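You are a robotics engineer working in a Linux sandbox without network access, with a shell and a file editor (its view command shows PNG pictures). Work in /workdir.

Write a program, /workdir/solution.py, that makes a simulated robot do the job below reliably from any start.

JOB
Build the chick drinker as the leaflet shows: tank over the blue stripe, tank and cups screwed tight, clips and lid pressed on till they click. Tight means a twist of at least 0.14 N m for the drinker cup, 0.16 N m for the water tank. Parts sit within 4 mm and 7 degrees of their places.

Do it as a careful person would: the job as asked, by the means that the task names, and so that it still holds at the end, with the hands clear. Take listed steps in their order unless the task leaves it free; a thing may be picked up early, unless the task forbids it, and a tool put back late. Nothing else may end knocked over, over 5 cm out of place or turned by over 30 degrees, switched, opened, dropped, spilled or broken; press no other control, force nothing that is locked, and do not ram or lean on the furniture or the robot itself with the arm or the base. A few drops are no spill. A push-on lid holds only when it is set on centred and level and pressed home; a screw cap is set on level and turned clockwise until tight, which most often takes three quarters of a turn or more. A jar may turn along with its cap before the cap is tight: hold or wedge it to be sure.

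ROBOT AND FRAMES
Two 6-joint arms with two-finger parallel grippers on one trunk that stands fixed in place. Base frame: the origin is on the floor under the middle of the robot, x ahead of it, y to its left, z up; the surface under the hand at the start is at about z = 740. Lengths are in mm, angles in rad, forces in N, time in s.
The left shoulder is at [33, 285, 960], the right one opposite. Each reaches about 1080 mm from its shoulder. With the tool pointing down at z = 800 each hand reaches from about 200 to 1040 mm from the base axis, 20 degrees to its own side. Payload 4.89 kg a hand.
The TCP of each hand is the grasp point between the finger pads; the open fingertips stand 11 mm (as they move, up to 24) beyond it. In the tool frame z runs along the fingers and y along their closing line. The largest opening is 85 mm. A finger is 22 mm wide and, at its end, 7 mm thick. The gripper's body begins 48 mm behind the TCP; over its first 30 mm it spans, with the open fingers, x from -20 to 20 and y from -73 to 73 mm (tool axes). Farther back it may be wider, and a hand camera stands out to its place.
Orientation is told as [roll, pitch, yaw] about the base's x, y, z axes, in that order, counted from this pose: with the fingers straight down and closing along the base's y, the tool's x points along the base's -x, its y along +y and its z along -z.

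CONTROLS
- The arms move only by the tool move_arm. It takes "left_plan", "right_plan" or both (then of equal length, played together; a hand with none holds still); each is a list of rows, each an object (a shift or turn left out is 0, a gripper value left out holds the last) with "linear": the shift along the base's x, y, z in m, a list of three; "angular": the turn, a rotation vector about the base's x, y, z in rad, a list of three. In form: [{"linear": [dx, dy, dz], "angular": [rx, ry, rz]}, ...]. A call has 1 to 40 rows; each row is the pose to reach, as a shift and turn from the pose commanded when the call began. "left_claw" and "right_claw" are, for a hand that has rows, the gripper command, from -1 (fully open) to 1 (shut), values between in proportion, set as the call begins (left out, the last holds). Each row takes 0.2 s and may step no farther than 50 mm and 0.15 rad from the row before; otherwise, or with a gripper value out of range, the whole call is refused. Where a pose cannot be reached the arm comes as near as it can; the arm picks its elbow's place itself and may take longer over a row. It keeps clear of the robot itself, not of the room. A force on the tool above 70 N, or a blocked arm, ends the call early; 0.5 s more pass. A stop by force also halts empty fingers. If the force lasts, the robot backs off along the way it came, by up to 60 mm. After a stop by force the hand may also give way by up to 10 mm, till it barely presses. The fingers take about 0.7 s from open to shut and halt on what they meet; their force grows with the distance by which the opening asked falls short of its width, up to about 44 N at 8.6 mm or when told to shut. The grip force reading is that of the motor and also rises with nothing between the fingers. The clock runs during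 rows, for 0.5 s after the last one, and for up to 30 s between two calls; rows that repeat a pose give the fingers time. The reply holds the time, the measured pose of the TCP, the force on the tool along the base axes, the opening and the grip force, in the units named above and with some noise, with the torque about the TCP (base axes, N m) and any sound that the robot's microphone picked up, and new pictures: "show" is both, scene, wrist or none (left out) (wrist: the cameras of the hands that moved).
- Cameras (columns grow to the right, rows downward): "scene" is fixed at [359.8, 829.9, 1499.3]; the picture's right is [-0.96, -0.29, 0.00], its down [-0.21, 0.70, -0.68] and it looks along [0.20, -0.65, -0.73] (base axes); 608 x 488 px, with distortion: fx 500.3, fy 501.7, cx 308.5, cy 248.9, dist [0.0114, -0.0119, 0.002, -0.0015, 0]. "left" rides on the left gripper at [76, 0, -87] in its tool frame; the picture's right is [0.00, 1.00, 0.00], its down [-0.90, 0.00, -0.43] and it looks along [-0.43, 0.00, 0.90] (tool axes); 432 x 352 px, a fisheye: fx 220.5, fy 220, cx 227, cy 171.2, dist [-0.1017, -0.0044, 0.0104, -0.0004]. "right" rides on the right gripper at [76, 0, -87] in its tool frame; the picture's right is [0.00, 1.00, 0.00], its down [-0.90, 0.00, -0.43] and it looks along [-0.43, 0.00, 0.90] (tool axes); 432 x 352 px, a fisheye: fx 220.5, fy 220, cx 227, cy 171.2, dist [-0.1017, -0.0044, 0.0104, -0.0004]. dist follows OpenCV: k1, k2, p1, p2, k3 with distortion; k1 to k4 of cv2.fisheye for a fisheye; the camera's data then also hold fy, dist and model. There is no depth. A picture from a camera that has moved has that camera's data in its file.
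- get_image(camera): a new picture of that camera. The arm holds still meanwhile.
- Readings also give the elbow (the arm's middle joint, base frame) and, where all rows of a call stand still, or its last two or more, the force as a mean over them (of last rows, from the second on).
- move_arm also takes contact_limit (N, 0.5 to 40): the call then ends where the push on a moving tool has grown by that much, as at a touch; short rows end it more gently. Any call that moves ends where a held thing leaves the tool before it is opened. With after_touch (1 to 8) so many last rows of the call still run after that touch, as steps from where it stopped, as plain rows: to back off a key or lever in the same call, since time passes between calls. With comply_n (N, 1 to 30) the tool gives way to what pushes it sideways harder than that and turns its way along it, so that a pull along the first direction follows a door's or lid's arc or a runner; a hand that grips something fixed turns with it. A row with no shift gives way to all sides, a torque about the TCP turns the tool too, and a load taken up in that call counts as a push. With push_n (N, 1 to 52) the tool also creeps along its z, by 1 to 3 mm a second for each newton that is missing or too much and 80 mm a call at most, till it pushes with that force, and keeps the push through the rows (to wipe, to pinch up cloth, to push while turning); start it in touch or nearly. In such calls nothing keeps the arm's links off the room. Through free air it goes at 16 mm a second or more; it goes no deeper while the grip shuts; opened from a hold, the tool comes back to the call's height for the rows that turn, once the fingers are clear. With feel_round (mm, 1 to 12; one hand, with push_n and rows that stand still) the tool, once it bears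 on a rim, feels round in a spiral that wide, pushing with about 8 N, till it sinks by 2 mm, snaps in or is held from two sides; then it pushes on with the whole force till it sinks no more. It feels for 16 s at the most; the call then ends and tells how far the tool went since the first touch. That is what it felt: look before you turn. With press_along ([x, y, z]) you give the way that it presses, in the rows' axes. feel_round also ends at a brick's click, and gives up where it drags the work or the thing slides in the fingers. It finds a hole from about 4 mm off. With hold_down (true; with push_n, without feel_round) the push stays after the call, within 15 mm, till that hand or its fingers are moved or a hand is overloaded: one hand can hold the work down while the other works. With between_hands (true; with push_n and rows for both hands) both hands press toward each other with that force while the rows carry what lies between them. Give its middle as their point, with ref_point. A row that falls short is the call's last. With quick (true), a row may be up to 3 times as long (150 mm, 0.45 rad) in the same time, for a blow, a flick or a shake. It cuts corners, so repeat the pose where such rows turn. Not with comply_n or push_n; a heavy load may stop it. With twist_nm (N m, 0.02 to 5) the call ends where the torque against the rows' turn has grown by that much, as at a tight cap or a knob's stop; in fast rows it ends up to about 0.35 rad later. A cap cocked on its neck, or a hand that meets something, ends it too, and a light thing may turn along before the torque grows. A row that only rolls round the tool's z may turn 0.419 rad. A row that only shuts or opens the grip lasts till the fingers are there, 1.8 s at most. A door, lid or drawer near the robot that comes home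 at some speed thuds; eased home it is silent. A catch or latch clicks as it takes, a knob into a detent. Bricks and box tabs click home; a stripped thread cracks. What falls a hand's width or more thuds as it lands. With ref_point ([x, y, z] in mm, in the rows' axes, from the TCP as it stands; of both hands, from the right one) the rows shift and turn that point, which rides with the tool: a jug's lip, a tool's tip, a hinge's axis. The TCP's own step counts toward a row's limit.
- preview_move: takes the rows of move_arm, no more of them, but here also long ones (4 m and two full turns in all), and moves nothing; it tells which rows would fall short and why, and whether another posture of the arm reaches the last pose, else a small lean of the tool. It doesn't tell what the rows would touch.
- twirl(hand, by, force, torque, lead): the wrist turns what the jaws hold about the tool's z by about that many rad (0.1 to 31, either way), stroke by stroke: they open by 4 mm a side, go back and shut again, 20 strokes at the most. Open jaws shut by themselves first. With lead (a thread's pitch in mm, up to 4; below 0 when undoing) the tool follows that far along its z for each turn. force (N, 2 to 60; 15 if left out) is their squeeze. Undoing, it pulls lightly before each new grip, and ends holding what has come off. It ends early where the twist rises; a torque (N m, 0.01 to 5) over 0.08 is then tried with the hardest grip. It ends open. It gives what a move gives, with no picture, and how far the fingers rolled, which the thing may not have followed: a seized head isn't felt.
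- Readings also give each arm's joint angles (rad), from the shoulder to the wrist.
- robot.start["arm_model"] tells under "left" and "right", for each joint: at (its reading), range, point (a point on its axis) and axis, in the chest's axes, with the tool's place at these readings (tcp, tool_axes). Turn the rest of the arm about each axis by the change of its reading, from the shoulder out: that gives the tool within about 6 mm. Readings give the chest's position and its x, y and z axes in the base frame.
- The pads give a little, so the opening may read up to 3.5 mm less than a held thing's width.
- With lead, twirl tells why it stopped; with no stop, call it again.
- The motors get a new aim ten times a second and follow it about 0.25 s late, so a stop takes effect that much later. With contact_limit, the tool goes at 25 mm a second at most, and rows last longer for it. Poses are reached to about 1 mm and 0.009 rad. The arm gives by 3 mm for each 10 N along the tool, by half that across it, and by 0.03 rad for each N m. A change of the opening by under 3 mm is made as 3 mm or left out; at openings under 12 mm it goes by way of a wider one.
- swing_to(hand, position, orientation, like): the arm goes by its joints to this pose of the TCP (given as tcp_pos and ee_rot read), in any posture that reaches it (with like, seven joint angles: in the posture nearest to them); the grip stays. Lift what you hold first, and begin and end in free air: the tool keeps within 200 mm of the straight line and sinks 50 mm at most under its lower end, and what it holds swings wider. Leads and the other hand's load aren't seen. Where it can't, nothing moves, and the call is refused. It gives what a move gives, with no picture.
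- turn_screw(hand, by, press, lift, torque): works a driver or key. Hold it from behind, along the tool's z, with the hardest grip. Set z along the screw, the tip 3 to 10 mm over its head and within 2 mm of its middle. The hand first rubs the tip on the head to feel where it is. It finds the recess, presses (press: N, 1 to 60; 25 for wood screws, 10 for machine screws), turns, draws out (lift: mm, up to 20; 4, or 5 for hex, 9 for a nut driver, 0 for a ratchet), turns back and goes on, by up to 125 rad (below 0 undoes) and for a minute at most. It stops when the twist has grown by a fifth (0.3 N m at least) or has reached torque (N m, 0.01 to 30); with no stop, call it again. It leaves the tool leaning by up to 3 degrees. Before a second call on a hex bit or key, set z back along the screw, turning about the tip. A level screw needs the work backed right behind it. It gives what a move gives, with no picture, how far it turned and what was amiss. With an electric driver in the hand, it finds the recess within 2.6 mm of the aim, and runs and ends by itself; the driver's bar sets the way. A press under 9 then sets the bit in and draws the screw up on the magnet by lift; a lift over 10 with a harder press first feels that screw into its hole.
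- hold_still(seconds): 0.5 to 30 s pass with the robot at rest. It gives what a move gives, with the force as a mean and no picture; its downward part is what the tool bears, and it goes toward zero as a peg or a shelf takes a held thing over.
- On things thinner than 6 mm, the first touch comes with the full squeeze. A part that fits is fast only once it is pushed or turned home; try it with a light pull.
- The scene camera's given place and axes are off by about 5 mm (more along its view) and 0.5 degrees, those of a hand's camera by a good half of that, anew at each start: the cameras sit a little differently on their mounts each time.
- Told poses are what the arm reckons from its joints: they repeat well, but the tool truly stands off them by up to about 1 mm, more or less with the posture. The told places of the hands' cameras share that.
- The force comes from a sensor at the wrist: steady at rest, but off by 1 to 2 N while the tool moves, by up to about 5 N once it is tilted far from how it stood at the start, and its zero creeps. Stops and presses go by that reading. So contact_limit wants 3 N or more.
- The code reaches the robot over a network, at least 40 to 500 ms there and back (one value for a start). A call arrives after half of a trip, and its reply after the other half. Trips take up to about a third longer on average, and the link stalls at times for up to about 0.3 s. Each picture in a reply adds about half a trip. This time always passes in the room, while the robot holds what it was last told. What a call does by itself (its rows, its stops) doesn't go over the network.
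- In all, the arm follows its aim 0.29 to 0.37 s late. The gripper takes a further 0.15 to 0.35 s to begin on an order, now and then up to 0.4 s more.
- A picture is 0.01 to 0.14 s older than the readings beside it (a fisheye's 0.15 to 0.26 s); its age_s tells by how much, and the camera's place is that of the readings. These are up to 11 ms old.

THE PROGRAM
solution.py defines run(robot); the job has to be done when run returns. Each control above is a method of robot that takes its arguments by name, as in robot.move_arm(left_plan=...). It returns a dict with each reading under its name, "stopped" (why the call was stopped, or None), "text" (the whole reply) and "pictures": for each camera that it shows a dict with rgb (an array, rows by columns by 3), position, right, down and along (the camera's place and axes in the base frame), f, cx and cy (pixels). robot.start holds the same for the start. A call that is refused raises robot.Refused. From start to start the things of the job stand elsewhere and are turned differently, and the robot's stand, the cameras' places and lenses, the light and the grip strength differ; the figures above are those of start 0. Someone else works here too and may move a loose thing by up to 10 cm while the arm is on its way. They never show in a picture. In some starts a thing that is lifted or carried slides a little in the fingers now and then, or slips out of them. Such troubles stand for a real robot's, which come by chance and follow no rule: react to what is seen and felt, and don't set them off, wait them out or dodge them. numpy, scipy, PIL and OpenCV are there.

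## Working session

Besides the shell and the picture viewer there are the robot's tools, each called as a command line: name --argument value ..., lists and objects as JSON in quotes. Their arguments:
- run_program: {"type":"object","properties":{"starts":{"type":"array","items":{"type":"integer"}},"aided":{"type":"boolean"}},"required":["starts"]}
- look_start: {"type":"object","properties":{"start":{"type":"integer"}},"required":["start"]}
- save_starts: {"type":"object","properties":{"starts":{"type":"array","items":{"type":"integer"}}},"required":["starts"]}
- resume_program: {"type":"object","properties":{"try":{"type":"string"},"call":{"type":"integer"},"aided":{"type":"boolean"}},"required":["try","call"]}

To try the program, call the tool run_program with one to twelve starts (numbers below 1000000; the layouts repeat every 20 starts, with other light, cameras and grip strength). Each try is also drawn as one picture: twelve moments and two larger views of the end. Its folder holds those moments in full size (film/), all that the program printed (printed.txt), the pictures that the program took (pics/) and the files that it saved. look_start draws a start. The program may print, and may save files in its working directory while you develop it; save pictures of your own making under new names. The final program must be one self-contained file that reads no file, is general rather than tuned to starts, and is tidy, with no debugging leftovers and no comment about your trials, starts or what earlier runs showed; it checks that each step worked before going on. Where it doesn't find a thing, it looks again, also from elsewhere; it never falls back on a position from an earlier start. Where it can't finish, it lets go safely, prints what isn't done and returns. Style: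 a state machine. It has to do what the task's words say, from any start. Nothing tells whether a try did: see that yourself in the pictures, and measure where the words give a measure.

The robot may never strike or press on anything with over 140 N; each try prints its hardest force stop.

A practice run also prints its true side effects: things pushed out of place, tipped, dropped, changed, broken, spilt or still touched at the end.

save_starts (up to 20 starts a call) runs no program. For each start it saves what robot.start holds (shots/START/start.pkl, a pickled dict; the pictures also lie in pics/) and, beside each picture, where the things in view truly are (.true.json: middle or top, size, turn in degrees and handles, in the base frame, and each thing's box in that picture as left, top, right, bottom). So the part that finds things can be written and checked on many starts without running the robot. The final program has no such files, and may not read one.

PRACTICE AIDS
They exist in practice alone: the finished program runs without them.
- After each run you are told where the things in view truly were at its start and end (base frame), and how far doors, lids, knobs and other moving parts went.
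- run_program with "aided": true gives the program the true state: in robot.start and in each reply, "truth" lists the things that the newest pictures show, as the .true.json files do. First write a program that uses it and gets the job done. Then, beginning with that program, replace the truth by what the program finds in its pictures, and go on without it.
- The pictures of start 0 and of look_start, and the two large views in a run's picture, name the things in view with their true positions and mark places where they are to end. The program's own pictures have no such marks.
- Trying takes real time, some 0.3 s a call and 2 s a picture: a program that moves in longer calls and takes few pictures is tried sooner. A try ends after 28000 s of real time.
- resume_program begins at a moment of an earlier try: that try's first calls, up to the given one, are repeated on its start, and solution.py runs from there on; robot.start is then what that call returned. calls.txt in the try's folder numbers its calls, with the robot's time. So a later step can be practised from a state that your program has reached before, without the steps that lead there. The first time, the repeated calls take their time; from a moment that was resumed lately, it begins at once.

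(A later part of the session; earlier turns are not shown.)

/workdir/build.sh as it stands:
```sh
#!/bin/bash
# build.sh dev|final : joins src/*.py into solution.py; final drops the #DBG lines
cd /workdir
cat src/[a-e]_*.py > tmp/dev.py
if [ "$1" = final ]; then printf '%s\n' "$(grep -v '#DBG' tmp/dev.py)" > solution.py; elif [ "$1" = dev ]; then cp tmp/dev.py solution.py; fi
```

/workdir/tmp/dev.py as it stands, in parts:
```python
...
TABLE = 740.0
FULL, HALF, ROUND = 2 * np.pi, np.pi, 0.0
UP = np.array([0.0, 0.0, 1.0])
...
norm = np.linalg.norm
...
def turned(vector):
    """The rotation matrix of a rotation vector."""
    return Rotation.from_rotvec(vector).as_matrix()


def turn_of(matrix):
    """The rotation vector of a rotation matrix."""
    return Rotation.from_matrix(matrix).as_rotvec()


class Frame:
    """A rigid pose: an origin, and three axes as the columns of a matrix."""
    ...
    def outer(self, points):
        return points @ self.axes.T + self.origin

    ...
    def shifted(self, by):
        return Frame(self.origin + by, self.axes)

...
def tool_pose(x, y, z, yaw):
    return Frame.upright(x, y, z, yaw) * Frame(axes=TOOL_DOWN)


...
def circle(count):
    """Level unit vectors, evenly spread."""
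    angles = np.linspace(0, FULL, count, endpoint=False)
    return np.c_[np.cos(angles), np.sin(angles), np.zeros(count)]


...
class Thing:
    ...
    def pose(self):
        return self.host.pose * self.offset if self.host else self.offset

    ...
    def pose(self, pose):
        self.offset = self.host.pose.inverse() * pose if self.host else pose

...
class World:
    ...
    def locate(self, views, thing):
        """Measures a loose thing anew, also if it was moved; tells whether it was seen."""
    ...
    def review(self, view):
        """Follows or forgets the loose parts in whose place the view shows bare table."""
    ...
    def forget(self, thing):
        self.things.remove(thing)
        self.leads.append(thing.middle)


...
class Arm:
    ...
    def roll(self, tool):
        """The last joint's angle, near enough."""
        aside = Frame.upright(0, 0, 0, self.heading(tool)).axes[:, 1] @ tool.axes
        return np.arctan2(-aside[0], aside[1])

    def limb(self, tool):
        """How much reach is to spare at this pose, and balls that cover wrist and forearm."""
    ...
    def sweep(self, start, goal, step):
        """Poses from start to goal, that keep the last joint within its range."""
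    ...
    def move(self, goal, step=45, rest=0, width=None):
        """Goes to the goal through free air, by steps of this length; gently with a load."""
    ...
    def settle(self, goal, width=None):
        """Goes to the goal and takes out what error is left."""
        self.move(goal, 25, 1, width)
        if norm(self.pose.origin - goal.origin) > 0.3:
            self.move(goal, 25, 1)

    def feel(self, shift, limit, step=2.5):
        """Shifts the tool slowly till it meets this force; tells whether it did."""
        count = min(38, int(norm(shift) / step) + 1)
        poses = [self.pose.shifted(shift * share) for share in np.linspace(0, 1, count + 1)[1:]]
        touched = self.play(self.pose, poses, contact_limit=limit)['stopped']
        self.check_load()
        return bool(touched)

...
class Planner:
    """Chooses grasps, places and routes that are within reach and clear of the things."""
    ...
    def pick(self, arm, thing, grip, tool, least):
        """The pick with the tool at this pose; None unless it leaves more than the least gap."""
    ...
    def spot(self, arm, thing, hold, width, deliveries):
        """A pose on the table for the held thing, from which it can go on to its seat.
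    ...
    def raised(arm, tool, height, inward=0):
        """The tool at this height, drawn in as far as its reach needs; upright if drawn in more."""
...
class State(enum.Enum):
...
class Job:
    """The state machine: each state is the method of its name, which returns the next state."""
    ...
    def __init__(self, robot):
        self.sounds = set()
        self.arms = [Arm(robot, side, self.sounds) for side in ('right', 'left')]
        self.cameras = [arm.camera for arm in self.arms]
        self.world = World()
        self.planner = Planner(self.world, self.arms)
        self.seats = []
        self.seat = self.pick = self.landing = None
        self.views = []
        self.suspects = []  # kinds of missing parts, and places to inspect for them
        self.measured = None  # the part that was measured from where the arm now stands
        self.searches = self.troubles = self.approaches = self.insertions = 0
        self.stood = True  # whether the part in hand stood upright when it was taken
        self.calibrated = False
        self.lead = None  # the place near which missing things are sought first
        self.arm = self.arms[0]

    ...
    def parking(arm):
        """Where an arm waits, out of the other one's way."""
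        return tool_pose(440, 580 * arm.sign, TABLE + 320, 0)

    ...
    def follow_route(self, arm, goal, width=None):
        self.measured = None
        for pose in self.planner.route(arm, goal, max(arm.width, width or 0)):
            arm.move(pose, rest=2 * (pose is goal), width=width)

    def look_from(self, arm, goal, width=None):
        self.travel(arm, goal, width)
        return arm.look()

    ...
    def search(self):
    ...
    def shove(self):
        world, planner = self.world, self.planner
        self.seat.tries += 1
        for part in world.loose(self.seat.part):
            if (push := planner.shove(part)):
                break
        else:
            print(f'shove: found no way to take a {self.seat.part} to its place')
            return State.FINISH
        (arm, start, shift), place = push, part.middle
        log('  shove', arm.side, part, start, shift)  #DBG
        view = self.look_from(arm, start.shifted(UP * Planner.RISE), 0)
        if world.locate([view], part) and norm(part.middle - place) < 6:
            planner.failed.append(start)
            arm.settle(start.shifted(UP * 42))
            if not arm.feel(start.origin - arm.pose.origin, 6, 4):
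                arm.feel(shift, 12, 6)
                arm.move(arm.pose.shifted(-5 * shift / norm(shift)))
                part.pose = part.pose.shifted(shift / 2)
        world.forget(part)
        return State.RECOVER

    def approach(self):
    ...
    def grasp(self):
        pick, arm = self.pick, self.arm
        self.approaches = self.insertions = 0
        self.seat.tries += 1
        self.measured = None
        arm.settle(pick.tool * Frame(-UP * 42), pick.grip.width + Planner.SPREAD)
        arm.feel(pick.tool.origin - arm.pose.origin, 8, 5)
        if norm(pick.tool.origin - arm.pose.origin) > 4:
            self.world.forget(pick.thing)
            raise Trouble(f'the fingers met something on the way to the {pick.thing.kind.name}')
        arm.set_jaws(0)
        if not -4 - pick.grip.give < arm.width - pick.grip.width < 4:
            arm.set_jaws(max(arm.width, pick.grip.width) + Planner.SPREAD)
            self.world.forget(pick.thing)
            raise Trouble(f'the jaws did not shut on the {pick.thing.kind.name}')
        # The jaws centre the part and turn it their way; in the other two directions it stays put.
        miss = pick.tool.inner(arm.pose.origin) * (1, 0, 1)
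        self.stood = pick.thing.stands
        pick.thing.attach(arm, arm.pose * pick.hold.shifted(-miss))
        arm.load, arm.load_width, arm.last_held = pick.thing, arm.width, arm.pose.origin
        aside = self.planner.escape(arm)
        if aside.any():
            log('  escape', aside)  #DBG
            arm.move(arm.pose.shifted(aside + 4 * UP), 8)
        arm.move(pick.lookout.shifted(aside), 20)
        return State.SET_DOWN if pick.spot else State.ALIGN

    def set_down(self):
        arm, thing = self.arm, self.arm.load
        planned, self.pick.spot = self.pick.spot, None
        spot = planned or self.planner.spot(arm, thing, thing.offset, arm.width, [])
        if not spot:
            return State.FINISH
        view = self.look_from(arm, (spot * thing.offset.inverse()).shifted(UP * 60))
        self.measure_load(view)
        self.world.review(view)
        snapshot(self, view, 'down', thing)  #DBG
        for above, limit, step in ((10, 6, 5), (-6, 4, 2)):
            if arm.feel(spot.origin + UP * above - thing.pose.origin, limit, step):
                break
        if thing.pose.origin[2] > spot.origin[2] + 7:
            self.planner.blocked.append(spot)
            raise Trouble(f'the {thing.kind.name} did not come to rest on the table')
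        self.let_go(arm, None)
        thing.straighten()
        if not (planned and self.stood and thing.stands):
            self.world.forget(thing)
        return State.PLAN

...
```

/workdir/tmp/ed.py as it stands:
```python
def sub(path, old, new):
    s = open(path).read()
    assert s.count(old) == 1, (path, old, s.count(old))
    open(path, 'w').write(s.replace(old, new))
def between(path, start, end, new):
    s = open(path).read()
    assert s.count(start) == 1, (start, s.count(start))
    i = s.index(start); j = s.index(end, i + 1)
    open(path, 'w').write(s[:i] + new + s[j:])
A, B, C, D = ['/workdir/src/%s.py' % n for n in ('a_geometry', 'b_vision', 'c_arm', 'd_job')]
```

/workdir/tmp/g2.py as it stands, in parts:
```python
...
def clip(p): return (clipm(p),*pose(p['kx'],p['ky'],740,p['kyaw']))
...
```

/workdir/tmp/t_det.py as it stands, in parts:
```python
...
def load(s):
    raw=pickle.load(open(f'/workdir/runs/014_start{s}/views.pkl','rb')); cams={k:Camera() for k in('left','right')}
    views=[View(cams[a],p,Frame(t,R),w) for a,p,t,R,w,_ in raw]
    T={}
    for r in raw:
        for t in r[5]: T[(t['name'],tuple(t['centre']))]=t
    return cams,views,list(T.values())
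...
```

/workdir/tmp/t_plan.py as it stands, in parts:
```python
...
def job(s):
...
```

```bash
cd /workdir; sed -n 1,462p src/a_geometry.py
```

```text
"""Builds the chick drinker in the order of the leaflet.

The hand cameras find the parts by colour and shape, are calibrated on them, and measure each part
and its seat by their edges just before use. A part that no arm can take straight to its seat is
first set down within better reach. The work is a state machine, see Job. Lengths are in mm.
"""
import contextlib
import enum
import functools
import itertools
import operator
import re
from dataclasses import dataclass

import cv2
import numpy as np
from scipy import ndimage
from scipy.spatial.transform import Rotation
import builtins, pickle, time  #DBG
LOG = open('log.txt', 'w')  #DBG
np.set_printoptions(precision=2, suppress=True, linewidth=200)  #DBG
def log(*a): builtins.print(*a, file=LOG, flush=True)  #DBG

TABLE = 740.0
FULL, HALF, ROUND = 2 * np.pi, np.pi, 0.0
UP = np.array([0.0, 0.0, 1.0])
TOOL_DOWN = np.diag([-1.0, 1.0, -1.0])
norm = np.linalg.norm
first = operator.itemgetter(0)


class Trouble(Exception):
    """A step did not go as it should."""


# ------------------------------------------------------------------------------------ geometry

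def turned(vector):
    """The rotation matrix of a rotation vector."""
    return Rotation.from_rotvec(vector).as_matrix()


def turn_of(matrix):
    """The rotation vector of a rotation matrix."""
    return Rotation.from_matrix(matrix).as_rotvec()


class Frame:
    """A rigid pose: an origin, and three axes as the columns of a matrix."""

    def __init__(self, origin=(0, 0, 0), axes=np.eye(3)):
        self.origin = np.array(origin, float)
        self.axes = np.array(axes, float)

    @staticmethod
    def upright(x, y, z, yaw=0.0):
        cos, sin = np.cos(yaw), np.sin(yaw)
        return Frame((x, y, z), [[cos, -sin, 0], [sin, cos, 0], [0, 0, 1]])

    def __mul__(self, other):
        return Frame(self.outer(other.origin), self.axes @ other.axes)

    def inverse(self):
        return Frame(self.inner(np.zeros(3)), self.axes.T)

    def outer(self, points):
        return points @ self.axes.T + self.origin

    def inner(self, points):
        return (points - self.origin) @ self.axes

    def shifted(self, by):
        return Frame(self.origin + by, self.axes)

    def nudged(self, twist):
        """This pose after a shift and a turn, both in its own axes."""
        return self * Frame(twist[:3], turned(twist[3:]))

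    def near(self, other, distance, angle):
        return (norm(self.origin - other.origin) < distance
                and np.trace(self.axes.T @ other.axes) > 1 + 2 * np.cos(angle))

    @property
    def yaw(self):
        return np.arctan2(-self.axes[0, 1], self.axes[1, 1])

    @property
    def tilt(self):
        """How far a thing in this pose is off upright."""
        return np.arccos(np.clip(self.axes[2, 2], -1, 1))

    @property
    def lean(self):
        """How far a tool in this pose is off pointing down."""
        return HALF - self.tilt
    def __repr__(self): return '<%.1f %.1f %.1f y%.3f t%.3f>' % (*self.origin, self.yaw, self.tilt if self.tilt < 1.7 else -self.lean)  #DBG


def tool_pose(x, y, z, yaw):
    return Frame.upright(x, y, z, yaw) * Frame(axes=TOOL_DOWN)


def quarter_rolls(middle):
    """The four poses that a thing takes as it is rolled about a line along x through this point."""
    return [Frame(middle, turned([count * HALF / 2, 0, 0])) * Frame(-middle) for count in range(4)]


def spaced(low, high):
    return np.linspace(low, high, int((high - low) / 20) + 2)


def circle(count):
    """Level unit vectors, evenly spread."""
    angles = np.linspace(0, FULL, count, endpoint=False)
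    return np.c_[np.cos(angles), np.sin(angles), np.zeros(count)]


class Box:
    """A block between the given bounds; foot tells whether its lowest edges show."""

    def __init__(self, x, y, z, foot=False):
        self.low, self.high = np.sort(np.array([x, y, z], float)).T
        self.foot = foot
        points, tangents = [], []
        for axis, length in enumerate(self.high - self.low):
            count = int(min(length / 2.5, 10 + length / 12)) * (length >= 5)
            for one, other in itertools.product((self.low, self.high), repeat=2):
                line = np.empty((count, 3))
                line[:, axis] = np.linspace(self.low[axis] + 2, self.high[axis] - 2, count)
                line[:, axis - 1], line[:, axis - 2] = one[axis - 1], other[axis - 2]
                points.append(line)
                tangents.append(np.tile(np.eye(3)[axis], (count, 1)))
        self.lines = np.vstack(points), np.vstack(tangents)
        self.hull = np.array(list(itertools.product(*map(spaced, self.low, self.high))))

    def edges(self, eye):
        """Points on the edges that an eye may see, and the edges' directions there."""
        return self.lines

    def passage(self, points, ways):
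        """The fractions of their ways at which rays from points enter and leave the solid."""
        low, high = (self.low + 0.1 - points) / ways, (self.high - 0.1 - points) / ways
        return np.minimum(low, high).max(1), np.maximum(low, high).min(1)

    def flat_distance(self, points):
        """The signed distance from the solid's outline as seen from above."""
        beyond = np.maximum(self.low - points, points - self.high)[..., :2]
        return norm(np.maximum(beyond, 0), axis=-1) + np.minimum(beyond.max(-1), 0)


class Drum:
    """An upright cylinder; bore is the radius of its open mouth, foot as for Box."""

    def __init__(self, radius, z, x=0.0, y=0.0, bore=0.0, foot=False):
        self.radius, self.middle = radius, np.array([x, y], float)
        self.low = np.array([x - radius, y - radius, z[0]])
        self.high = np.array([x + radius, y + radius, z[1]])
        self.foot = foot
        self.rims = [(radius, z[0]), (radius, z[1])] + [(bore, z[1])] * (bore > 0)
        self.hull = np.vstack([radius * circle(16) + (x, y, level) for level in spaced(*z)])

    def edges(self, eye):
        points, tangents = [], []
        ring = circle(4 * int(3 + self.radius / 3))
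        for radius, z in self.rims:
            points.append(radius * ring + (*self.middle, z))
            tangents.append(np.cross(UP, ring))
        way = eye[:2] - self.middle
        heights = np.arange(self.low[2] + 2.5, self.high[2] - 2, 2 + self.high[2] / 50)
        if norm(way) > 1.5 * self.radius:
            for side in (-1, 1):
                angle = np.arctan2(way[1], way[0]) + side * np.arccos(self.radius / norm(way))
                flank = self.middle + self.radius * np.array([np.cos(angle), np.sin(angle)])
                points.append(np.c_[np.tile(flank, (len(heights), 1)), heights])
                tangents.append(np.tile(UP, (len(heights), 1)))
        return np.vstack(points), np.vstack(tangents)

    def passage(self, points, ways):
        start, way = points[:, :2] - self.middle, ways[:, :2]
        square, mixed = (way * way).sum(1), (start * way).sum(1)
        root = np.sqrt(mixed ** 2 - square * ((start * start).sum(1) - (self.radius - 0.1) ** 2))
        low = (self.low[2] + 0.1 - points[:, 2]) / ways[:, 2]
        high = (self.high[2] - 0.1 - points[:, 2]) / ways[:, 2]
        return (np.maximum((-mixed - root) / square, np.minimum(low, high)),
                np.minimum((root - mixed) / square, np.maximum(low, high)))

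    def flat_distance(self, points):
        return norm(points[..., :2] - self.middle, axis=-1) - self.radius


def solid_distance(solid, points):
    """The distance of points from a box or drum, below zero inside it."""
    flat = solid.flat_distance(points)
    upright = np.maximum(solid.low[2] - points[..., 2], points[..., 2] - solid.high[2])
    outside = np.hypot(np.maximum(flat, 0), np.maximum(upright, 0))
    return outside + np.minimum(np.maximum(flat, upright), 0)


# --------------------------------------------------------------------------------- the things

@dataclass(frozen=True)
class Mark:
    """A colour expected at height z: within the solid (band None) or in a band round it."""
    colour: str
    z: float
    solids: tuple
    band: tuple = None
    weight: float = 1.0


@dataclass(frozen=True)
class Grip:
    """How the jaws sit on a part."""
    width: float
    tips: float = 0.0  # their height over its foot
    along: float = 0.0  # the shift along the pads
    turn: float = 0.0
    give: float = 0.0  # how much narrower the part may get as it turns between them


@dataclass(frozen=True, eq=False)
class Kind:
    """A sort of thing, about the middle of its foot.

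    It looks the same after a turn by period, which is 0 if it is round. The first mark has its
    main colour, the first grip is the one to assemble it with, and badges are coloured points
    that tell its ends apart. A square one also looks the same when rolled on to its next side.
    """
    name: str
    count: int
    period: float
    solids: tuple
    marks: tuple
    grips: tuple = ()
    badges: tuple = ()
    square: bool = False

    def bounds(self):
        low = np.min([solid.low for solid in self.solids], 0)
        return Box(*np.c_[low, np.max([solid.high for solid in self.solids], 0)])

    def hull(self):
        """Points all over its surface."""
        return np.vstack([solid.hull for solid in self.solids])

    def middle(self):
        return (self.bounds.low + self.bounds.high) / 2

    @property
    def colour(self):
        return self.marks[0].colour

    @property
    def shaded(self):
        """A colour that takes in its shaded sides too."""
        return dict(black='dark', grey='dull', light='pale').get(self.colour, self.colour)

    @property
    def turns(self):
        """The turns about its upright after which it looks the same."""
        return np.arange(0, FULL - 0.01, self.period or FULL / 24)

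    @property
    def radius(self):
        return norm(self.bounds.high[:2]) if self.period else self.bounds.high[0]


def on_table(colour, *slices):
    """Marks for solids of one colour, sliced at given heights, with bare table round them."""
    marks = [Mark(colour, z, solids) for z, *solids in slices]
    return (*marks, *(Mark('table', z, solids, (4, 13), 1 / len(slices)) for z, *solids in slices))


def both(size):
    return -size, size


SADDLES, BLUE_STUD, BRASS_STUDS = (-80, 80), -122, (-40, 40, 120)


def define_kinds():
    """The kinds of things, in the order in which they are looked for."""
    base, stripe = Box(both(150), both(50), (0, 40)), Box((-140, -104), both(40), (39, 40.2))
    saddles = []
    for x in SADDLES:
        span = (x - 7, x + 7)
        saddles += [Box(span, both(36.5), (39, 42)), Box(span, both(11.5), (39, 56))]
        for side in (-1, 1):
            saddles += [Box(span, (11.5 * side, 18 * side), (40, 78)),
                        Drum(3.9, (41, 44), x, 28 * side)]
    yield Kind('stand', 1, FULL, (base, stripe, *saddles),
               (Mark('light', 40, [Box((-60, 60), both(45), (0, 40))]), Mark('blue', 40, [stripe]),
                Mark('table', 30, [base], (4, 16), 0.7)),
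               badges=[('blue', (-122, y, 40.5)) for y in (-33, 33)])

    marks = [Mark('paper', 0, [Box((2, 40), both(210), (0, 1))]),
             Mark('table', 0, [Box((-18, -2), both(210), (0, 1))])]
    for side in (-1, 1):
        marks += [Mark('paper', 0, [Box((2, 25), (185 * side, 210 * side), (0, 1))], None, 0.6),
                  Mark('table', 0, [Box((-5, 15), (213 * side, 240 * side), (0, 1))], None, 0.6)]
    slope = [Box((z / 2, 205), both(218), (z, z + 27)) for z in range(0, 270, 27)]
    yield Kind('leaflet', 1, FULL, slope, marks)

    brim, bowl = Drum(25.1, (26, 38), bore=22.7), Drum(24.2, (13, 27), foot=True)
    yield Kind('cup', 3, ROUND, (brim, bowl, Drum(11, (0, 14))),
               on_table('red', (16, bowl), (36, brim)), [Grip(50, 20)])

    disc, stem = Drum(15, (3, 12.5)), Drum(6.1, (12, 42))
    yield Kind('float', 3, ROUND, (disc, stem, Drum(13, (0, 3.5))), on_table('yellow', (7, disc)),
               [Grip(12.7, 26.5), Grip(30, 4)])

    collar, basket = Drum(27, (24, 40), bore=23.5), Drum(23, (0, 25))
    yield Kind('strainer', 1, ROUND, (collar, basket),
               on_table('green', (8, basket), (38, collar)), [Grip(54, 26.5)])

    cover, knob = Drum(27, (6, 10)), Drum(9, (9, 28))
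    yield Kind('lid', 1, ROUND, (cover, knob, Drum(22, (0, 7))), on_table('blue', (8, cover)),
               [Grip(18, 14.5), Grip(54, 3)])

    tube = Box(both(160), both(11), (0, 22))
    studs = [Drum(5.2, (22, 26.5), x, foot=True) for x in BRASS_STUDS]
    studs.append(Drum(5.9, (22, 30), BLUE_STUD, foot=True))
    ribs = [Box((66.5 * end, 72.5 * end), (10 * side, 14 * side), (0, 22))
            for end in (-1, 1) for side in (-1, 1)]
    yield Kind('pipe', 1, FULL, (tube, *studs, *ribs), on_table('light', (20, tube)),
               [Grip(22, 7)], [('blue', (BLUE_STUD, 0, 30.5))])

    barrel = Drum(27, (14, 140), bore=24)
    yield Kind('tank', 1, ROUND, (barrel, Drum(14, (0, 15))),
               (*on_table('pale', (25, barrel)), Mark('pale', 135, [barrel])),
               [Grip(54, 112)])

    bridge = Box(both(7), both(22.5), (15, 19), foot=True)
    legs = [Box(both(7), (19.3 * side, 22.5 * side), (0, 19)) for side in (-1, 1)]
    yield Kind('clip', 2, HALF, (bridge, *legs), on_table('black', (16, bridge)),
               [Grip(45, 5), Grip(14, 5, turn=HALF / 2)])

    head, spigot = Box((-2, 18), both(12), (0, 24)), Box((-18, -1), both(7.8), (4.2, 19.8), True)
    yield Kind('plug', 2, FULL, (head, spigot), on_table('grey', (14, head, spigot)),
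               [Grip(24, 5, along=10), Grip(36, 4, turn=HALF / 2)], square=True)


KINDS = {kind.name: kind for kind in define_kinds()}


class Thing:
    """One thing and where it is: on the table, or borne by a host (a thing or an arm)."""

    def __init__(self, kind, pose):
        self.kind, self.host, self.offset = kind, None, pose

    @property
    def pose(self):
        return self.host.pose * self.offset if self.host else self.offset

    @pose.setter
    def pose(self, pose):
        self.offset = self.host.pose.inverse() * pose if self.host else pose

    @property
    def middle(self):
        return self.pose.outer(self.kind.middle)

    @property
    def stands(self):
        """Whether it is upright on the table."""
        return self.pose.tilt < 0.01 and abs(self.pose.origin[2] - TABLE) < 0.1

    @property
    def held(self):
        return bool(self.host) and not isinstance(self.host, Thing)

    @property
    def lowest(self):
        return self.pose.outer(self.kind.hull)[:, 2].min()

    def straighten(self):
        """Takes the plainest of the poses that look alike: upright on the table if nearly so."""
        kind, pose = self.kind, self.pose
        if kind.square:
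            rolled = [pose * roll for roll in quarter_rolls(kind.middle)]
            pose = min(rolled, key=lambda option: option.tilt)
        if not kind.period:
            pose = pose * Frame.upright(0, 0, 0, np.arctan2(pose.axes[2, 1], pose.axes[2, 0]))
        if pose.tilt < 0.2 and pose.outer(kind.bounds.hull * (1, 1, 0))[:, 2].max() < TABLE + 10:
            pose = Frame.upright(*pose.outer(kind.middle)[:2], TABLE, pose.yaw)
        self.pose = pose

    def attach(self, host, pose=None):
        pose = pose or self.pose
        self.host = host
        self.pose = pose

    @contextlib.contextmanager
    def imagined(self, pose):
        """Puts the thing at this pose for the time of a with block."""
        state = self.host, self.offset
        self.host, self.offset = None, pose
        try:
            yield
        finally:
            self.host, self.offset = state

    def rests_on(self, other):
        return self is other or isinstance(self.host, Thing) and self.host.rests_on(other)

    def distance(self, points):
        """The distance of each point from the thing; rough where all of them are far off."""
        points = self.pose.inner(points)
        rough = solid_distance(self.kind.bounds, points)
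        if rough.min() > 110:
            return rough
        return np.min([solid_distance(solid, points) for solid in self.kind.solids], 0)

    def depth(self, eye, points):
        """After what fraction of the way to each point a ray from the eye meets the thing."""
        pose = self.pose
        eye = pose.inner(eye)[None]
        ways = pose.inner(points) - eye

        def meeting(solid):
            with np.errstate(all='ignore'):
                enter, leave = solid.passage(eye, ways)
            return np.where(leave > np.maximum(enter, 0), enter, np.inf)

        rough = meeting(self.kind.bounds)
        if np.isinf(rough).all():
            return rough
        return np.min([meeting(solid) for solid in self.kind.solids], 0)
    def __repr__(self): return self.kind.name + repr(self.pose)  #DBG


def fingertip(width):
    """How far the fingertips stand beyond the TCP at this opening."""
    return float(np.interp(width, (21, 42, 64, 85), (23.6, 21.6, 17.5, 11)))


@functools.lru_cache(64)
def finger_balls(width):
    """Balls (x, y, z, radius) in the tool frame that cover the fingers and the palm."""
    gap, tip = width / 2, fingertip(width)
    joint, knuckle = (gap + 26, tip - 47), (51 + 0.17 * width, -67 - 0.15 * width)
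    finger = [(x, gap + 3.5, tip - 4.5, 5) for x in (-7, 0, 7)]
    finger += [(x, gap + 5.5, tip - back, 6.5) for x in (-6, 6) for back in (13, 22, 31)]
    links = [(gap + 8, tip - 45), (gap + 17, tip - 47), *np.linspace(joint, knuckle, 4)]
    finger += [(x, *place, 9.5) for x in (-7, 7) for place in links]
    finger.append((0, gap / 2 + 10, tip / 2 - 66, 21))
    finger = np.array(finger)
    return np.vstack([finger, finger * (1, -1, 1, 1), (0, 0, -90, 41)])


def finger_floor(tool, width):
    """The height of the fingers' lowest point."""
    balls = finger_balls(round(width))
    return (tool.outer(balls[:, :3])[:, 2] - balls[:, 3]).min()


BODY_BALLS = np.array([(0, 0, -125, 43), (0, 0, -165, 43), (0, 0, -205, 43), (0, 0, -242, 62),
                       (78, 0, -100, 28), (55, 0, -128, 24), (-42, 0, -150, 30)], float)
```

```bash
cd /workdir/tmp; cat > fix1.py <<'EOF'
from ed import *
sub(D, """        view = self.look_from(arm, start.shifted(UP * Planner.RISE), 0)
        if world.locate([view], part) and norm(part.middle - place) < 6:
            planner.failed.append(start)
            arm.settle(start.shifted(UP * 42))
            if not arm.feel(start.origin - arm.pose.origin, 6, 4):
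                arm.feel(shift, 12, 6)
                arm.move(arm.pose.shifted(-5 * shift / norm(shift)))
                part.pose = part.pose.shifted(shift / 2)
        world.forget(part)
        return State.RECOVER
""", """        world.review(self.look_from(arm, start.shifted(UP * Planner.RISE), 0))
        if part not in world.things or norm(part.middle - place) > 6:
            return State.PLAN
        planner.failed.append(start)
        arm.settle(start.shifted(UP * 42))
        if not arm.feel(start.origin - arm.pose.origin, 6, 4):
            arm.feel(shift, 12, 6)
            arm.move(arm.pose.shifted(-5 * shift / norm(shift)))
            part.pose = part.pose.shifted(shift / 2)
        world.forget(part)
        return State.RECOVER
""")
sub(D, """        self.stood = True  # whether the part in hand stood upright when it was taken
""", """        self.leeway = 0  # how far off its reckoned place the part in hand may be
""")
sub(D, """        self.stood = pick.thing.stands
""", """        self.leeway = 0 if pick.thing.stands else 15
""")
sub(D, """        if thing.pose.origin[2] > spot.origin[2] + 7:
            self.planner.blocked.append(spot)
""", """        if thing.pose.origin[2] > spot.origin[2] + 7 + self.leeway:
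            self.planner.blocked.append(spot)
            self.leeway += 15
""")
sub(D, """        if not (planned and self.stood and thing.stands):
""", """        if self.leeway or not (planned and thing.stands):
""")
EOF
python fix1.py; cat > exp_preview.py <<'EOF'


def run(robot):
    j = Job(robot)
    for arm in j.arms:
        arm.move(j.planner.raised(arm, arm.pose, TABLE + 325))
    rnd = np.random.default_rng(int(j.arms[0].pose.origin[0] * 10))
    out = []
    for arm, other in (j.arms, j.arms[::-1]):
        j.follow_route(other, j.parking(other))
        j.follow_route(arm, tool_pose(560, 60 * arm.sign, TABLE + 300, 0))
        n = 0
        while n < 450:
            lean, az, yaw = rnd.uniform(0, 1.15) * (rnd.random() < 0.85), rnd.uniform(0, FULL), rnd.uniform(-HALF, HALF)
            tool = tool_pose(rnd.uniform(280, 750), -arm.sign * rnd.uniform(-100, 600), rnd.uniform(760, 1200), 0)
            tool = Frame(tool.origin, turned([lean * np.cos(az), lean * np.sin(az), 0]) @ turned(UP * yaw) @ tool.axes)
            spare, balls = arm.limb(tool)
            if spare < 0:
                continue
            n += 1
            poses = arm.sweep(arm.pose, tool, 45)
            poses = poses[::-1][::max(1, len(poses) // 8)][::-1]
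            rows = [{'linear': list((p.origin - arm.pose.origin) / 1000), 'angular': list(turn_of(p.axes @ arm.pose.axes.T))} for p in poses]
            try:
                text = robot.preview_move(**{f'{arm.side}_plan': rows})['text']
            except robot.Refused as e:
                text = 'REFUSED %s' % e
            out.append((arm.side, [(p.origin, p.axes) for p in poses], text))
    pickle.dump(out, open('preview.pkl', 'wb'))
EOF
cd ..; ./build.sh; cat tmp/dev.py tmp/exp_preview.py > solution.py
```

```text
(no output)
```

run_program --starts '[0,1]' --aided true

```text
start 0: the program ran to its end; ended at 127 s after 910 calls; force stops 0; side effects: none; picture: runs/037_start0/film.png
truly, at the start (base frame, mm): square pipe middle [605.0, 118.0, 755.0], turned -102.0 degrees; end plug middle [493.0, 536.0, 752.0], turned -156.0 degrees; end plug middle [850.0, 400.0, 752.0], turned -40.0 degrees; cup float middle [489.0, -236.0, 761.0], turned -19.0 degrees; cup float middle [456.0, -177.0, 761.0], turned 147.0 degrees; cup float middle [512.0, 47.0, 761.0], turned 167.0 degrees; tank strainer middle [774.0, -37.0, 760.0], turned -86.0 degrees; saddle clip middle [566.0, 539.0, 749.0], turned -77.0 degrees; saddle clip middle [506.0, 417.0, 749.0], turned 71.0 degrees; drinker cup middle [895.0, 20.0, 759.0], turned -5.0 degrees; drinker cup middle [896.0, -166.0, 759.0], turned 116.0 degrees; drinker cup middle [710.0, -173.0, 759.0], turned 72.0 degrees; water tank middle [773.0, -310.0, 810.0], turned 59.0 degrees; tank lid middle [741.0, 440.0, 754.0], turned 132.0 degrees; drinker stand middle [735.0, 180.0, 779.0], turned -90.0 degrees
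truly, at the end (base frame, mm): square pipe middle [605.0, 118.0, 755.0], turned -102.0 degrees; end plug middle [493.0, 536.0, 752.0], turned -156.0 degrees; end plug middle [850.0, 400.0, 752.0], turned -40.0 degrees; cup float middle [489.0, -236.0, 761.0], turned -19.0 degrees; cup float middle [456.0, -177.0, 761.0], turned 147.0 degrees; cup float middle [512.0, 47.0, 761.0], turned 167.0 degrees; tank strainer middle [774.0, -37.0, 760.0], turned -86.0 degrees; saddle clip middle [566.0, 539.0, 749.0], turned -77.0 degrees; saddle clip middle [506.0, 417.0, 749.0], turned 71.0 degrees; drinker cup middle [895.0, 20.0, 759.0], turned -5.0 degrees; drinker cup middle [896.0, -166.0, 759.0], turned 116.0 degrees; drinker cup middle [710.0, -173.0, 759.0], turned 72.0 degrees; water tank middle [773.0, -310.0, 810.0], turned 59.0 degrees; tank lid middle [741.0, 440.0, 754.0], turned 132.0 degrees; drinker stand middle [735.0, 180.0, 779.0], turned -90.0 degrees

start 1: the program ran to its end; ended at 224 s after 910 calls; force stops 0; side effects: none; picture: runs/037_start1/film.png
truly, at the start (base frame, mm): square pipe middle [649.0, 100.0, 755.0], turned -89.0 degrees; end plug middle [535.0, 203.0, 752.0], turned 71.0 degrees; end plug middle [779.0, 428.0, 752.0], turned -23.0 degrees; cup float middle [494.0, -205.0, 761.0], turned 80.0 degrees; cup float middle [846.0, -56.0, 761.0], turned 37.0 degrees; cup float middle [588.0, -56.0, 761.0], turned 94.0 degrees; tank strainer middle [760.0, -127.0, 760.0], turned 107.0 degrees; saddle clip middle [834.0, 375.0, 749.0], turned -12.0 degrees; saddle clip middle [695.0, 508.0, 749.0], turned -103.0 degrees; drinker cup middle [520.0, 89.0, 759.0], turned -37.0 degrees; drinker cup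 middle [752.0, -276.0, 759.0], turned 145.0 degrees; drinker cup middle [840.0, -208.0, 759.0], turned 88.0 degrees; water tank middle [761.0, -26.0, 810.0], turned 46.0 degrees; tank lid middle [596.0, 374.0, 754.0], turned -142.0 degrees; drinker stand middle [735.0, 180.0, 779.0], turned -90.0 degrees
truly, at the end (base frame, mm): square pipe middle [649.0, 100.0, 755.0], turned -89.0 degrees; end plug middle [535.0, 203.0, 752.0], turned 71.0 degrees; end plug middle [779.0, 428.0, 752.0], turned -23.0 degrees; cup float middle [494.0, -205.0, 761.0], turned 80.0 degrees; cup float middle [846.0, -56.0, 761.0], turned 37.0 degrees; cup float middle [588.0, -56.0, 761.0], turned 94.0 degrees; tank strainer middle [760.0, -127.0, 760.0], turned 107.0 degrees; saddle clip middle [834.0, 375.0, 749.0], turned -12.0 degrees; saddle clip middle [695.0, 508.0, 749.0], turned -103.0 degrees; drinker cup middle [520.0, 89.0, 759.0], turned -37.0 degrees; drinker cup middle [752.0, -276.0, 759.0], turned 145.0 degrees; drinker cup middle [840.0, -208.0, 759.0], turned 88.0 degrees; water tank middle [761.0, -26.0, 810.0], turned 46.0 degrees; tank lid middle [596.0, 374.0, 754.0], turned -142.0 degrees; drinker stand middle [735.0, 180.0, 779.0], turned -90.0 degrees
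```

```bash
cd /workdir/tmp; cat > t_prev.py <<'EOF'
from t_plan import *
import collections
D=[x for s in (0,1) for x in pickle.load(open('/workdir/runs/037_start%d/preview.pkl'%s,'rb'))]
c=collections.Counter(re.sub(r'[\d.]+','#',t)[:260] for _,_,t in D)
for k,v in c.most_common(14): print(v,repr(k))
EOF
python t_prev.py
```

```text
1572 'every row is in reach'
54 'left hand would fall short: row # (row #: joint # at its end (# is at the shoulder); short by # mm and # rad; another posture of the arm reaches the last pose)'
53 'right hand would fall short: row # (row #: joint # at its end (# is at the shoulder); short by # mm and # rad; another posture of the arm reaches the last pose)'
18 'left hand would fall short: row #, # (row #: joint # at its end (# is at the shoulder); short by # mm and # rad; another posture of the arm reaches the last pose)'
16 'right hand would fall short: row #, # (row #: joint # at its end (# is at the shoulder); short by # mm and # rad; another posture of the arm reaches the last pose)'
8 'left hand would fall short: row # (row #: the arm would meet the other arm; short by # mm and # rad; no clear posture reaches the last pose from here; it does with the tool turned by [-#, #, -#] rad about the base axes)'
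6 'right hand would fall short: row #, # (row #: the arm would meet the other arm; short by # mm and # rad; no clear posture reaches the last pose from here; it does with the tool turned by [#, #, #] rad about the base axes)'
6 'right hand would fall short: row # (row #: the arm would meet the other arm; short by # mm and # rad; no clear posture reaches the last pose from here; it does with the tool turned by [#, #, #] rad about the base axes)'
6 'left hand would fall short: row #, # (row #: the arm would meet the other arm; short by # mm and # rad; no clear posture reaches the last pose from here; it does with the tool turned by [-#, #, -#] rad about the base axes)'
5 'right hand would fall short: row #, #, # (row #: the arm would meet the other arm; short by # mm and # rad; no clear posture reaches the last pose from here)'
5 'left hand would fall short: row # (row #: the arm would meet the other arm; short by # mm and # rad; no clear posture reaches the last pose from here; it does with the tool turned by [-#, -#, -#] rad about the base axes)'
4 'right hand would fall short: row #, #, # (row #: the arm would meet the other arm; short by # mm and # rad; no clear posture reaches the last pose from here; it does with the tool turned by [#, #, #] rad about the base axes)'
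4 'right hand would fall short: row # (row #: the arm would meet the other arm; short by # mm and # rad; no clear posture reaches the last pose from here; it does with the tool turned by [-#, #, #] rad about the base axes)'
3 'right hand would fall short: row #, # (row #: the arm would meet the other arm; short by # mm and # rad; no clear posture reaches the last pose from here; it does with the tool turned by [#, #, -#] rad about the base axes)'
```

```bash
cd /workdir/tmp; cat > t_prev.py <<'EOF'
from t_plan import *
import collections
D=[x for s in (0,1) for x in pickle.load(open('/workdir/runs/037_start%d/preview.pkl'%s,'rb'))]
j=job(0); arms={a.side:a for a in j.arms}
rows=[]; J=[]
for side,poses,t in D:
    arm=arms[side]; poses=[Frame(o,a) for o,a in poses]
    m=re.search(r'\(row (\d+): ([^;]*);',t)
    bad=int(m[1]) if m else None
    if m and 'joint' in m[2]:
        p=poses[min(bad-1,len(poses)-1)]; J.append((re.search(r'joint (\d)',m[2])[1],side,bad,len(poses),p,round(arm.roll(p),2),round(arm.limb(p)[0]),t[-110:-50])); continue
    if m and 'other arm' not in m[2]: print(side,poses[-1],t[:200]); continue
    for i,p in enumerate(poses,1):
        if bad and i>bad: break
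        rows.append((side,p,i==bad))
print(collections.Counter(x[0] for x in J))
for x in J[:25]: print(x)
B=np.array([arms[s].limb(p)[1][:,:3]*(1,-arms[s].sign,1) for s,p,b in rows]); W=np.array([p.outer(-242*UP)*(1,-arms[s].sign,1) for s,p,b in rows]); y=np.array([b for *_,b in rows])
print(len(y),y.sum())
import matplotlib; matplotlib.use('Agg'); import matplotlib.pyplot as plt
f,ax=plt.subplots(1,3,figsize=(18,7))
for a,P,n in zip(ax,(W,B[:,0],B[:,2]),('flange','wrist','end')):
    a.scatter(P[~y,1],P[~y,0],s=3,c='g'); a.scatter(P[y,1],P[y,0],s=14,c='r'); a.set_title(n); a.set_aspect(1); a.set_ylim(0,600)
plt.tight_layout(); plt.savefig('prev.png',dpi=80)
EOF
python t_prev.py
```

```text
right <318.4 146.0 803.2 y-1.555 t-1.093> right hand would fall short: row 14 (row 14: the arm would meet the robot's body; short by 7.0 mm and 0.035 rad; no clear posture reaches the last pose from here; it does with the tool turned by [-0.1
left <289.8 -259.3 839.3 y-1.077 t-1.122> left hand would fall short: row 14 (row 14: the arm would meet the robot's body; short by 10.0 mm and 0.035 rad; another posture of the arm reaches the last pose)
right <715.3 -13.3 775.0 y2.560 t-1.109> right hand would fall short: row 12 (row 12: the arm would meet the robot's body; short by 25.0 mm and 0.244 rad; another posture of the arm reaches the last pose)
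Counter({'6': 133, '3': 20})
('3', 'right', 6, 10, <527.5 198.9 1014.6 y2.052 t-0.492>, np.float64(1.21), -19, ' end (1 is at the shoulder); short by 21.0 mm and 0.157 rad;')
('6', 'right', 12, 12, <422.0 7.4 789.1 y2.801 t-1.049>, np.float64(1.87), 9, 's end (1 is at the shoulder); short by 5.0 mm and 0.855 rad;')
('6', 'right', 9, 9, <443.8 186.3 818.4 y-2.825 t-0.035>, np.float64(2.63), 64, 's end (1 is at the shoulder); short by 5.0 mm and 0.576 rad;')
('6', 'right', 9, 9, <398.6 239.3 1087.3 y-2.892 t-0.306>, np.float64(2.61), 68, 's end (1 is at the shoulder); short by 6.0 mm and 0.611 rad;')
('6', 'right', 9, 9, <447.6 39.8 1134.4 y-2.779 t-0.342>, np.float64(2.81), 27, 's end (1 is at the shoulder); short by 2.0 mm and 0.436 rad;')
('6', 'right', 9, 9, <338.8 36.8 915.5 y-2.849 t-0.724>, np.float64(2.5), 89, 'ts end (1 is at the shoulder); short by 5.0 mm and 0.82 rad;')
('6', 'right', 9, 9, <291.0 -80.5 835.2 y-2.816 t-0.604>, np.float64(2.94), 1, 's end (1 is at the shoulder); short by 4.0 mm and 0.314 rad;')
('6', 'right', 9, 9, <441.1 219.8 1179.9 y-2.869 t-0.092>, np.float64(2.59), 21, 's end (1 is at the shoulder); short by 5.0 mm and 0.628 rad;')
('6', 'right', 9, 9, <341.1 12.9 851.0 y-2.824 t-0.526>, np.float64(2.6), 64, 's end (1 is at the shoulder); short by 4.0 mm and 0.524 rad;')
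('6', 'right', 9, 9, <300.2 46.8 868.0 y-3.042 t-0.566>, np.float64(2.27), 62, 's end (1 is at the shoulder); short by 6.0 mm and 0.803 rad;')
('6', 'right', 8, 8, <340.7 112.4 1114.3 y-2.841 t-0.913>, np.float64(2.4), 59, 's end (1 is at the shoulder); short by 6.0 mm and 0.611 rad;')
('6', 'right', 9, 9, <382.0 176.4 1066.5 y-3.016 t-0.000>, np.float64(2.39), 90, 'ts end (1 is at the shoulder); short by 6.0 mm and 0.82 rad;')
('6', 'right', 9, 9, <436.5 -30.1 1020.3 y-2.938 t-1.137>, np.float64(2.7), 49, 's end (1 is at the shoulder); short by 2.0 mm and 0.506 rad;')
('3', 'right', 9, 9, <707.8 253.0 1000.6 y-2.700 t-0.906>, np.float64(2.64), 61, ' end (1 is at the shoulder); short by 31.0 mm and 4.136 rad;')
('6', 'right', 8, 9, <468.9 -11.3 951.4 y3.017 t-0.725>, np.float64(2.23), 46, 's end (1 is at the shoulder); short by 4.0 mm and 0.803 rad;')
('6', 'right', 9, 9, <604.9 213.4 843.6 y-3.010 t-0.000>, np.float64(2.57), 75, 's end (1 is at the shoulder); short by 5.0 mm and 0.646 rad;')
('6', 'right', 9, 9, <573.0 227.9 808.3 y-3.007 t-0.000>, np.float64(2.54), 82, 's end (1 is at the shoulder); short by 6.0 mm and 0.681 rad;')
('6', 'right', 9, 9, <322.8 55.9 945.0 y-2.758 t-0.036>, np.float64(2.69), 52, 's end (1 is at the shoulder); short by 4.0 mm and 0.524 rad;')
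('6', 'right', 9, 9, <651.2 234.2 872.0 y-2.824 t-0.339>, np.float64(2.79), 33, 's end (1 is at the shoulder); short by 4.0 mm and 0.419 rad;')
('6', 'right', 9, 9, <665.8 77.0 1154.1 y-3.017 t-0.258>, np.float64(2.8), 30, 's end (1 is at the shoulder); short by 3.0 mm and 0.401 rad;')
('3', 'right', 10, 10, <419.3 337.7 871.5 y2.974 t-1.062>, np.float64(2.8), 12, ' end (1 is at the shoulder); short by 22.0 mm and 2.566 rad;')
('6', 'right', 9, 9, <723.2 105.9 936.7 y-2.942 t-0.285>, np.float64(2.82), 27, 's end (1 is at the shoulder); short by 2.0 mm and 0.401 rad;')
('6', 'right', 9, 10, <364.0 227.8 1048.6 y-2.813 t-0.000>, np.float64(2.53), 85, 's end (1 is at the shoulder); short by 6.0 mm and 0.698 rad;')
('6', 'right', 9, 9, <331.7 352.6 822.5 y-2.865 t-0.430>, np.float64(2.54), 70, 's end (1 is at the shoulder); short by 7.0 mm and 0.698 rad;')
('6', 'right', 8, 8, <464.2 57.0 1178.4 y-3.032 t-0.406>, np.float64(2.6), 70, 's end (1 is at the shoulder); short by 3.0 mm and 0.559 rad;')
16188 72Traceback (most recent call last):
  File "/workdir/tmp/t_prev.py", line 20, in <module>
    import matplotlib; matplotlib.use('Agg'); import matplotlib.pyplot as plt
    ^^^^^^^^^^^^^^^^^
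ModuleNotFoundError: No module named 'matplotlib'
```

```bash
cd /workdir/tmp; sed -i '/matplotlib/,$d' t_prev.py; sed -i '/^for x in J/d' t_prev.py; cat >> t_prev.py <<'EOF'
ims=[]
for P in (W,B[:,0],B[:,2]):
    im=np.full((700,900,3),255,np.uint8)
    for v in range(0,700,100): cv2.line(im,(0,700-v),(900,700-v),(200,200,200))
    for v in range(-300,700,100): cv2.line(im,(v+300,0),(v+300,700),(200,200,200) if v else (0,0,0))
    for p,b in sorted(zip(P.tolist(),y),key=lambda a:a[1]): cv2.circle(im,(int(p[1]+300),int(700-p[0])),4 if b else 1,(0,0,255) if b else (0,160,0),-1)
    ims.append(im)
cv2.imwrite('prev.png',cv2.resize(np.hstack(ims),None,fx=.7,fy=.7,interpolation=cv2.INTER_AREA))
def seg(P,a,b):
    a,b=np.array(a,float),np.array(b,float); t=np.clip((P[...,:len(a)]-a)@(b-a)/((b-a)@(b-a)),0,1); return norm(P[...,:len(a)]-a-t[...,None]*(b-a),axis=-1)
for end in ((190,350),(150,400),(100,420),(250,450),(300,500),(60,420)):
  for name,Q in (('flange+wrist',np.stack([W,B[:,0]],1)),('balls',B),('wrist',B[:,:1]),('wrist3',B[:,:3]),('all',np.concatenate([W[:,None],B],1))):
    d=seg(Q,(0,0),end).min(1); th=np.percentile(d[y],[80,95,100])
    print(end,name,th.round(),[(d[~y]<t).sum() for t in th])
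EOF
python t_prev.py
```

```text
right <318.4 146.0 803.2 y-1.555 t-1.093> right hand would fall short: row 14 (row 14: the arm would meet the robot's body; short by 7.0 mm and 0.035 rad; no clear posture reaches the last pose from here; it does with the tool turned by [-0.1
left <289.8 -259.3 839.3 y-1.077 t-1.122> left hand would fall short: row 14 (row 14: the arm would meet the robot's body; short by 10.0 mm and 0.035 rad; another posture of the arm reaches the last pose)
right <715.3 -13.3 775.0 y2.560 t-1.109> right hand would fall short: row 12 (row 12: the arm would meet the robot's body; short by 25.0 mm and 0.244 rad; another posture of the arm reaches the last pose)
Counter({'6': 133, '3': 20})
16188 72
(190, 350) flange+wrist [ 86. 102. 131.] [np.int64(45), np.int64(81), np.int64(214)]
(190, 350) balls [ 90. 104. 131.] [np.int64(47), np.int64(86), np.int64(214)]
(190, 350) wrist [ 90. 104. 131.] [np.int64(47), np.int64(86), np.int64(214)]
(190, 350) wrist3 [ 90. 104. 131.] [np.int64(47), np.int64(86), np.int64(214)]
(190, 350) all [ 86. 102. 131.] [np.int64(45), np.int64(81), np.int64(214)]
(150, 400) flange+wrist [130. 142. 165.] [np.int64(51), np.int64(94), np.int64(207)]
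(150, 400) balls [130. 142. 165.] [np.int64(51), np.int64(94), np.int64(206)]
(150, 400) wrist [130. 142. 165.] [np.int64(51), np.int64(94), np.int64(206)]
(150, 400) wrist3 [130. 142. 165.] [np.int64(51), np.int64(94), np.int64(206)]
(150, 400) all [130. 142. 165.] [np.int64(51), np.int64(94), np.int64(207)]
(100, 420) flange+wrist [165. 179. 195.] [np.int64(81), np.int64(135), np.int64(231)]
(100, 420) balls [165. 179. 195.] [np.int64(80), np.int64(134), np.int64(229)]
(100, 420) wrist [165. 179. 195.] [np.int64(80), np.int64(134), np.int64(229)]
(100, 420) wrist3 [165. 179. 195.] [np.int64(80), np.int64(134), np.int64(229)]
(100, 420) all [165. 179. 195.] [np.int64(81), np.int64(135), np.int64(231)]
(250, 450) flange+wrist [ 83.  99. 128.] [np.int64(49), np.int64(90), np.int64(218)]
(250, 450) balls [ 87. 102. 128.] [np.int64(47), np.int64(93), np.int64(218)]
(250, 450) wrist [ 87. 102. 128.] [np.int64(47), np.int64(93), np.int64(218)]
(250, 450) wrist3 [ 87. 102. 128.] [np.int64(47), np.int64(93), np.int64(218)]
(250, 450) all [ 83.  99. 128.] [np.int64(49), np.int64(90), np.int64(218)]
(300, 500) flange+wrist [ 70.  89. 117.] [np.int64(51), np.int64(103), np.int64(219)]
(300, 500) balls [ 78.  95. 120.] [np.int64(51), np.int64(102), np.int64(219)]
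(300, 500) wrist [ 78.  95. 120.] [np.int64(51), np.int64(102), np.int64(219)]
(300, 500) wrist3 [ 78.  95. 120.] [np.int64(51), np.int64(102), np.int64(219)]
(300, 500) all [ 70.  89. 117.] [np.int64(51), np.int64(103), np.int64(219)]
(60, 420) flange+wrist [187. 210. 227.] [np.int64(114), np.int64(219), np.int64(346)]
(60, 420) balls [187. 210. 227.] [np.int64(113), np.int64(219), np.int64(346)]
(60, 420) wrist [187. 210. 227.] [np.int64(113), np.int64(219), np.int64(346)]
(60, 420) wrist3 [187. 210. 227.] [np.int64(113), np.int64(219), np.int64(346)]
(60, 420) all [187. 210. 227.] [np.int64(114), np.int64(219), np.int64(346)]
```

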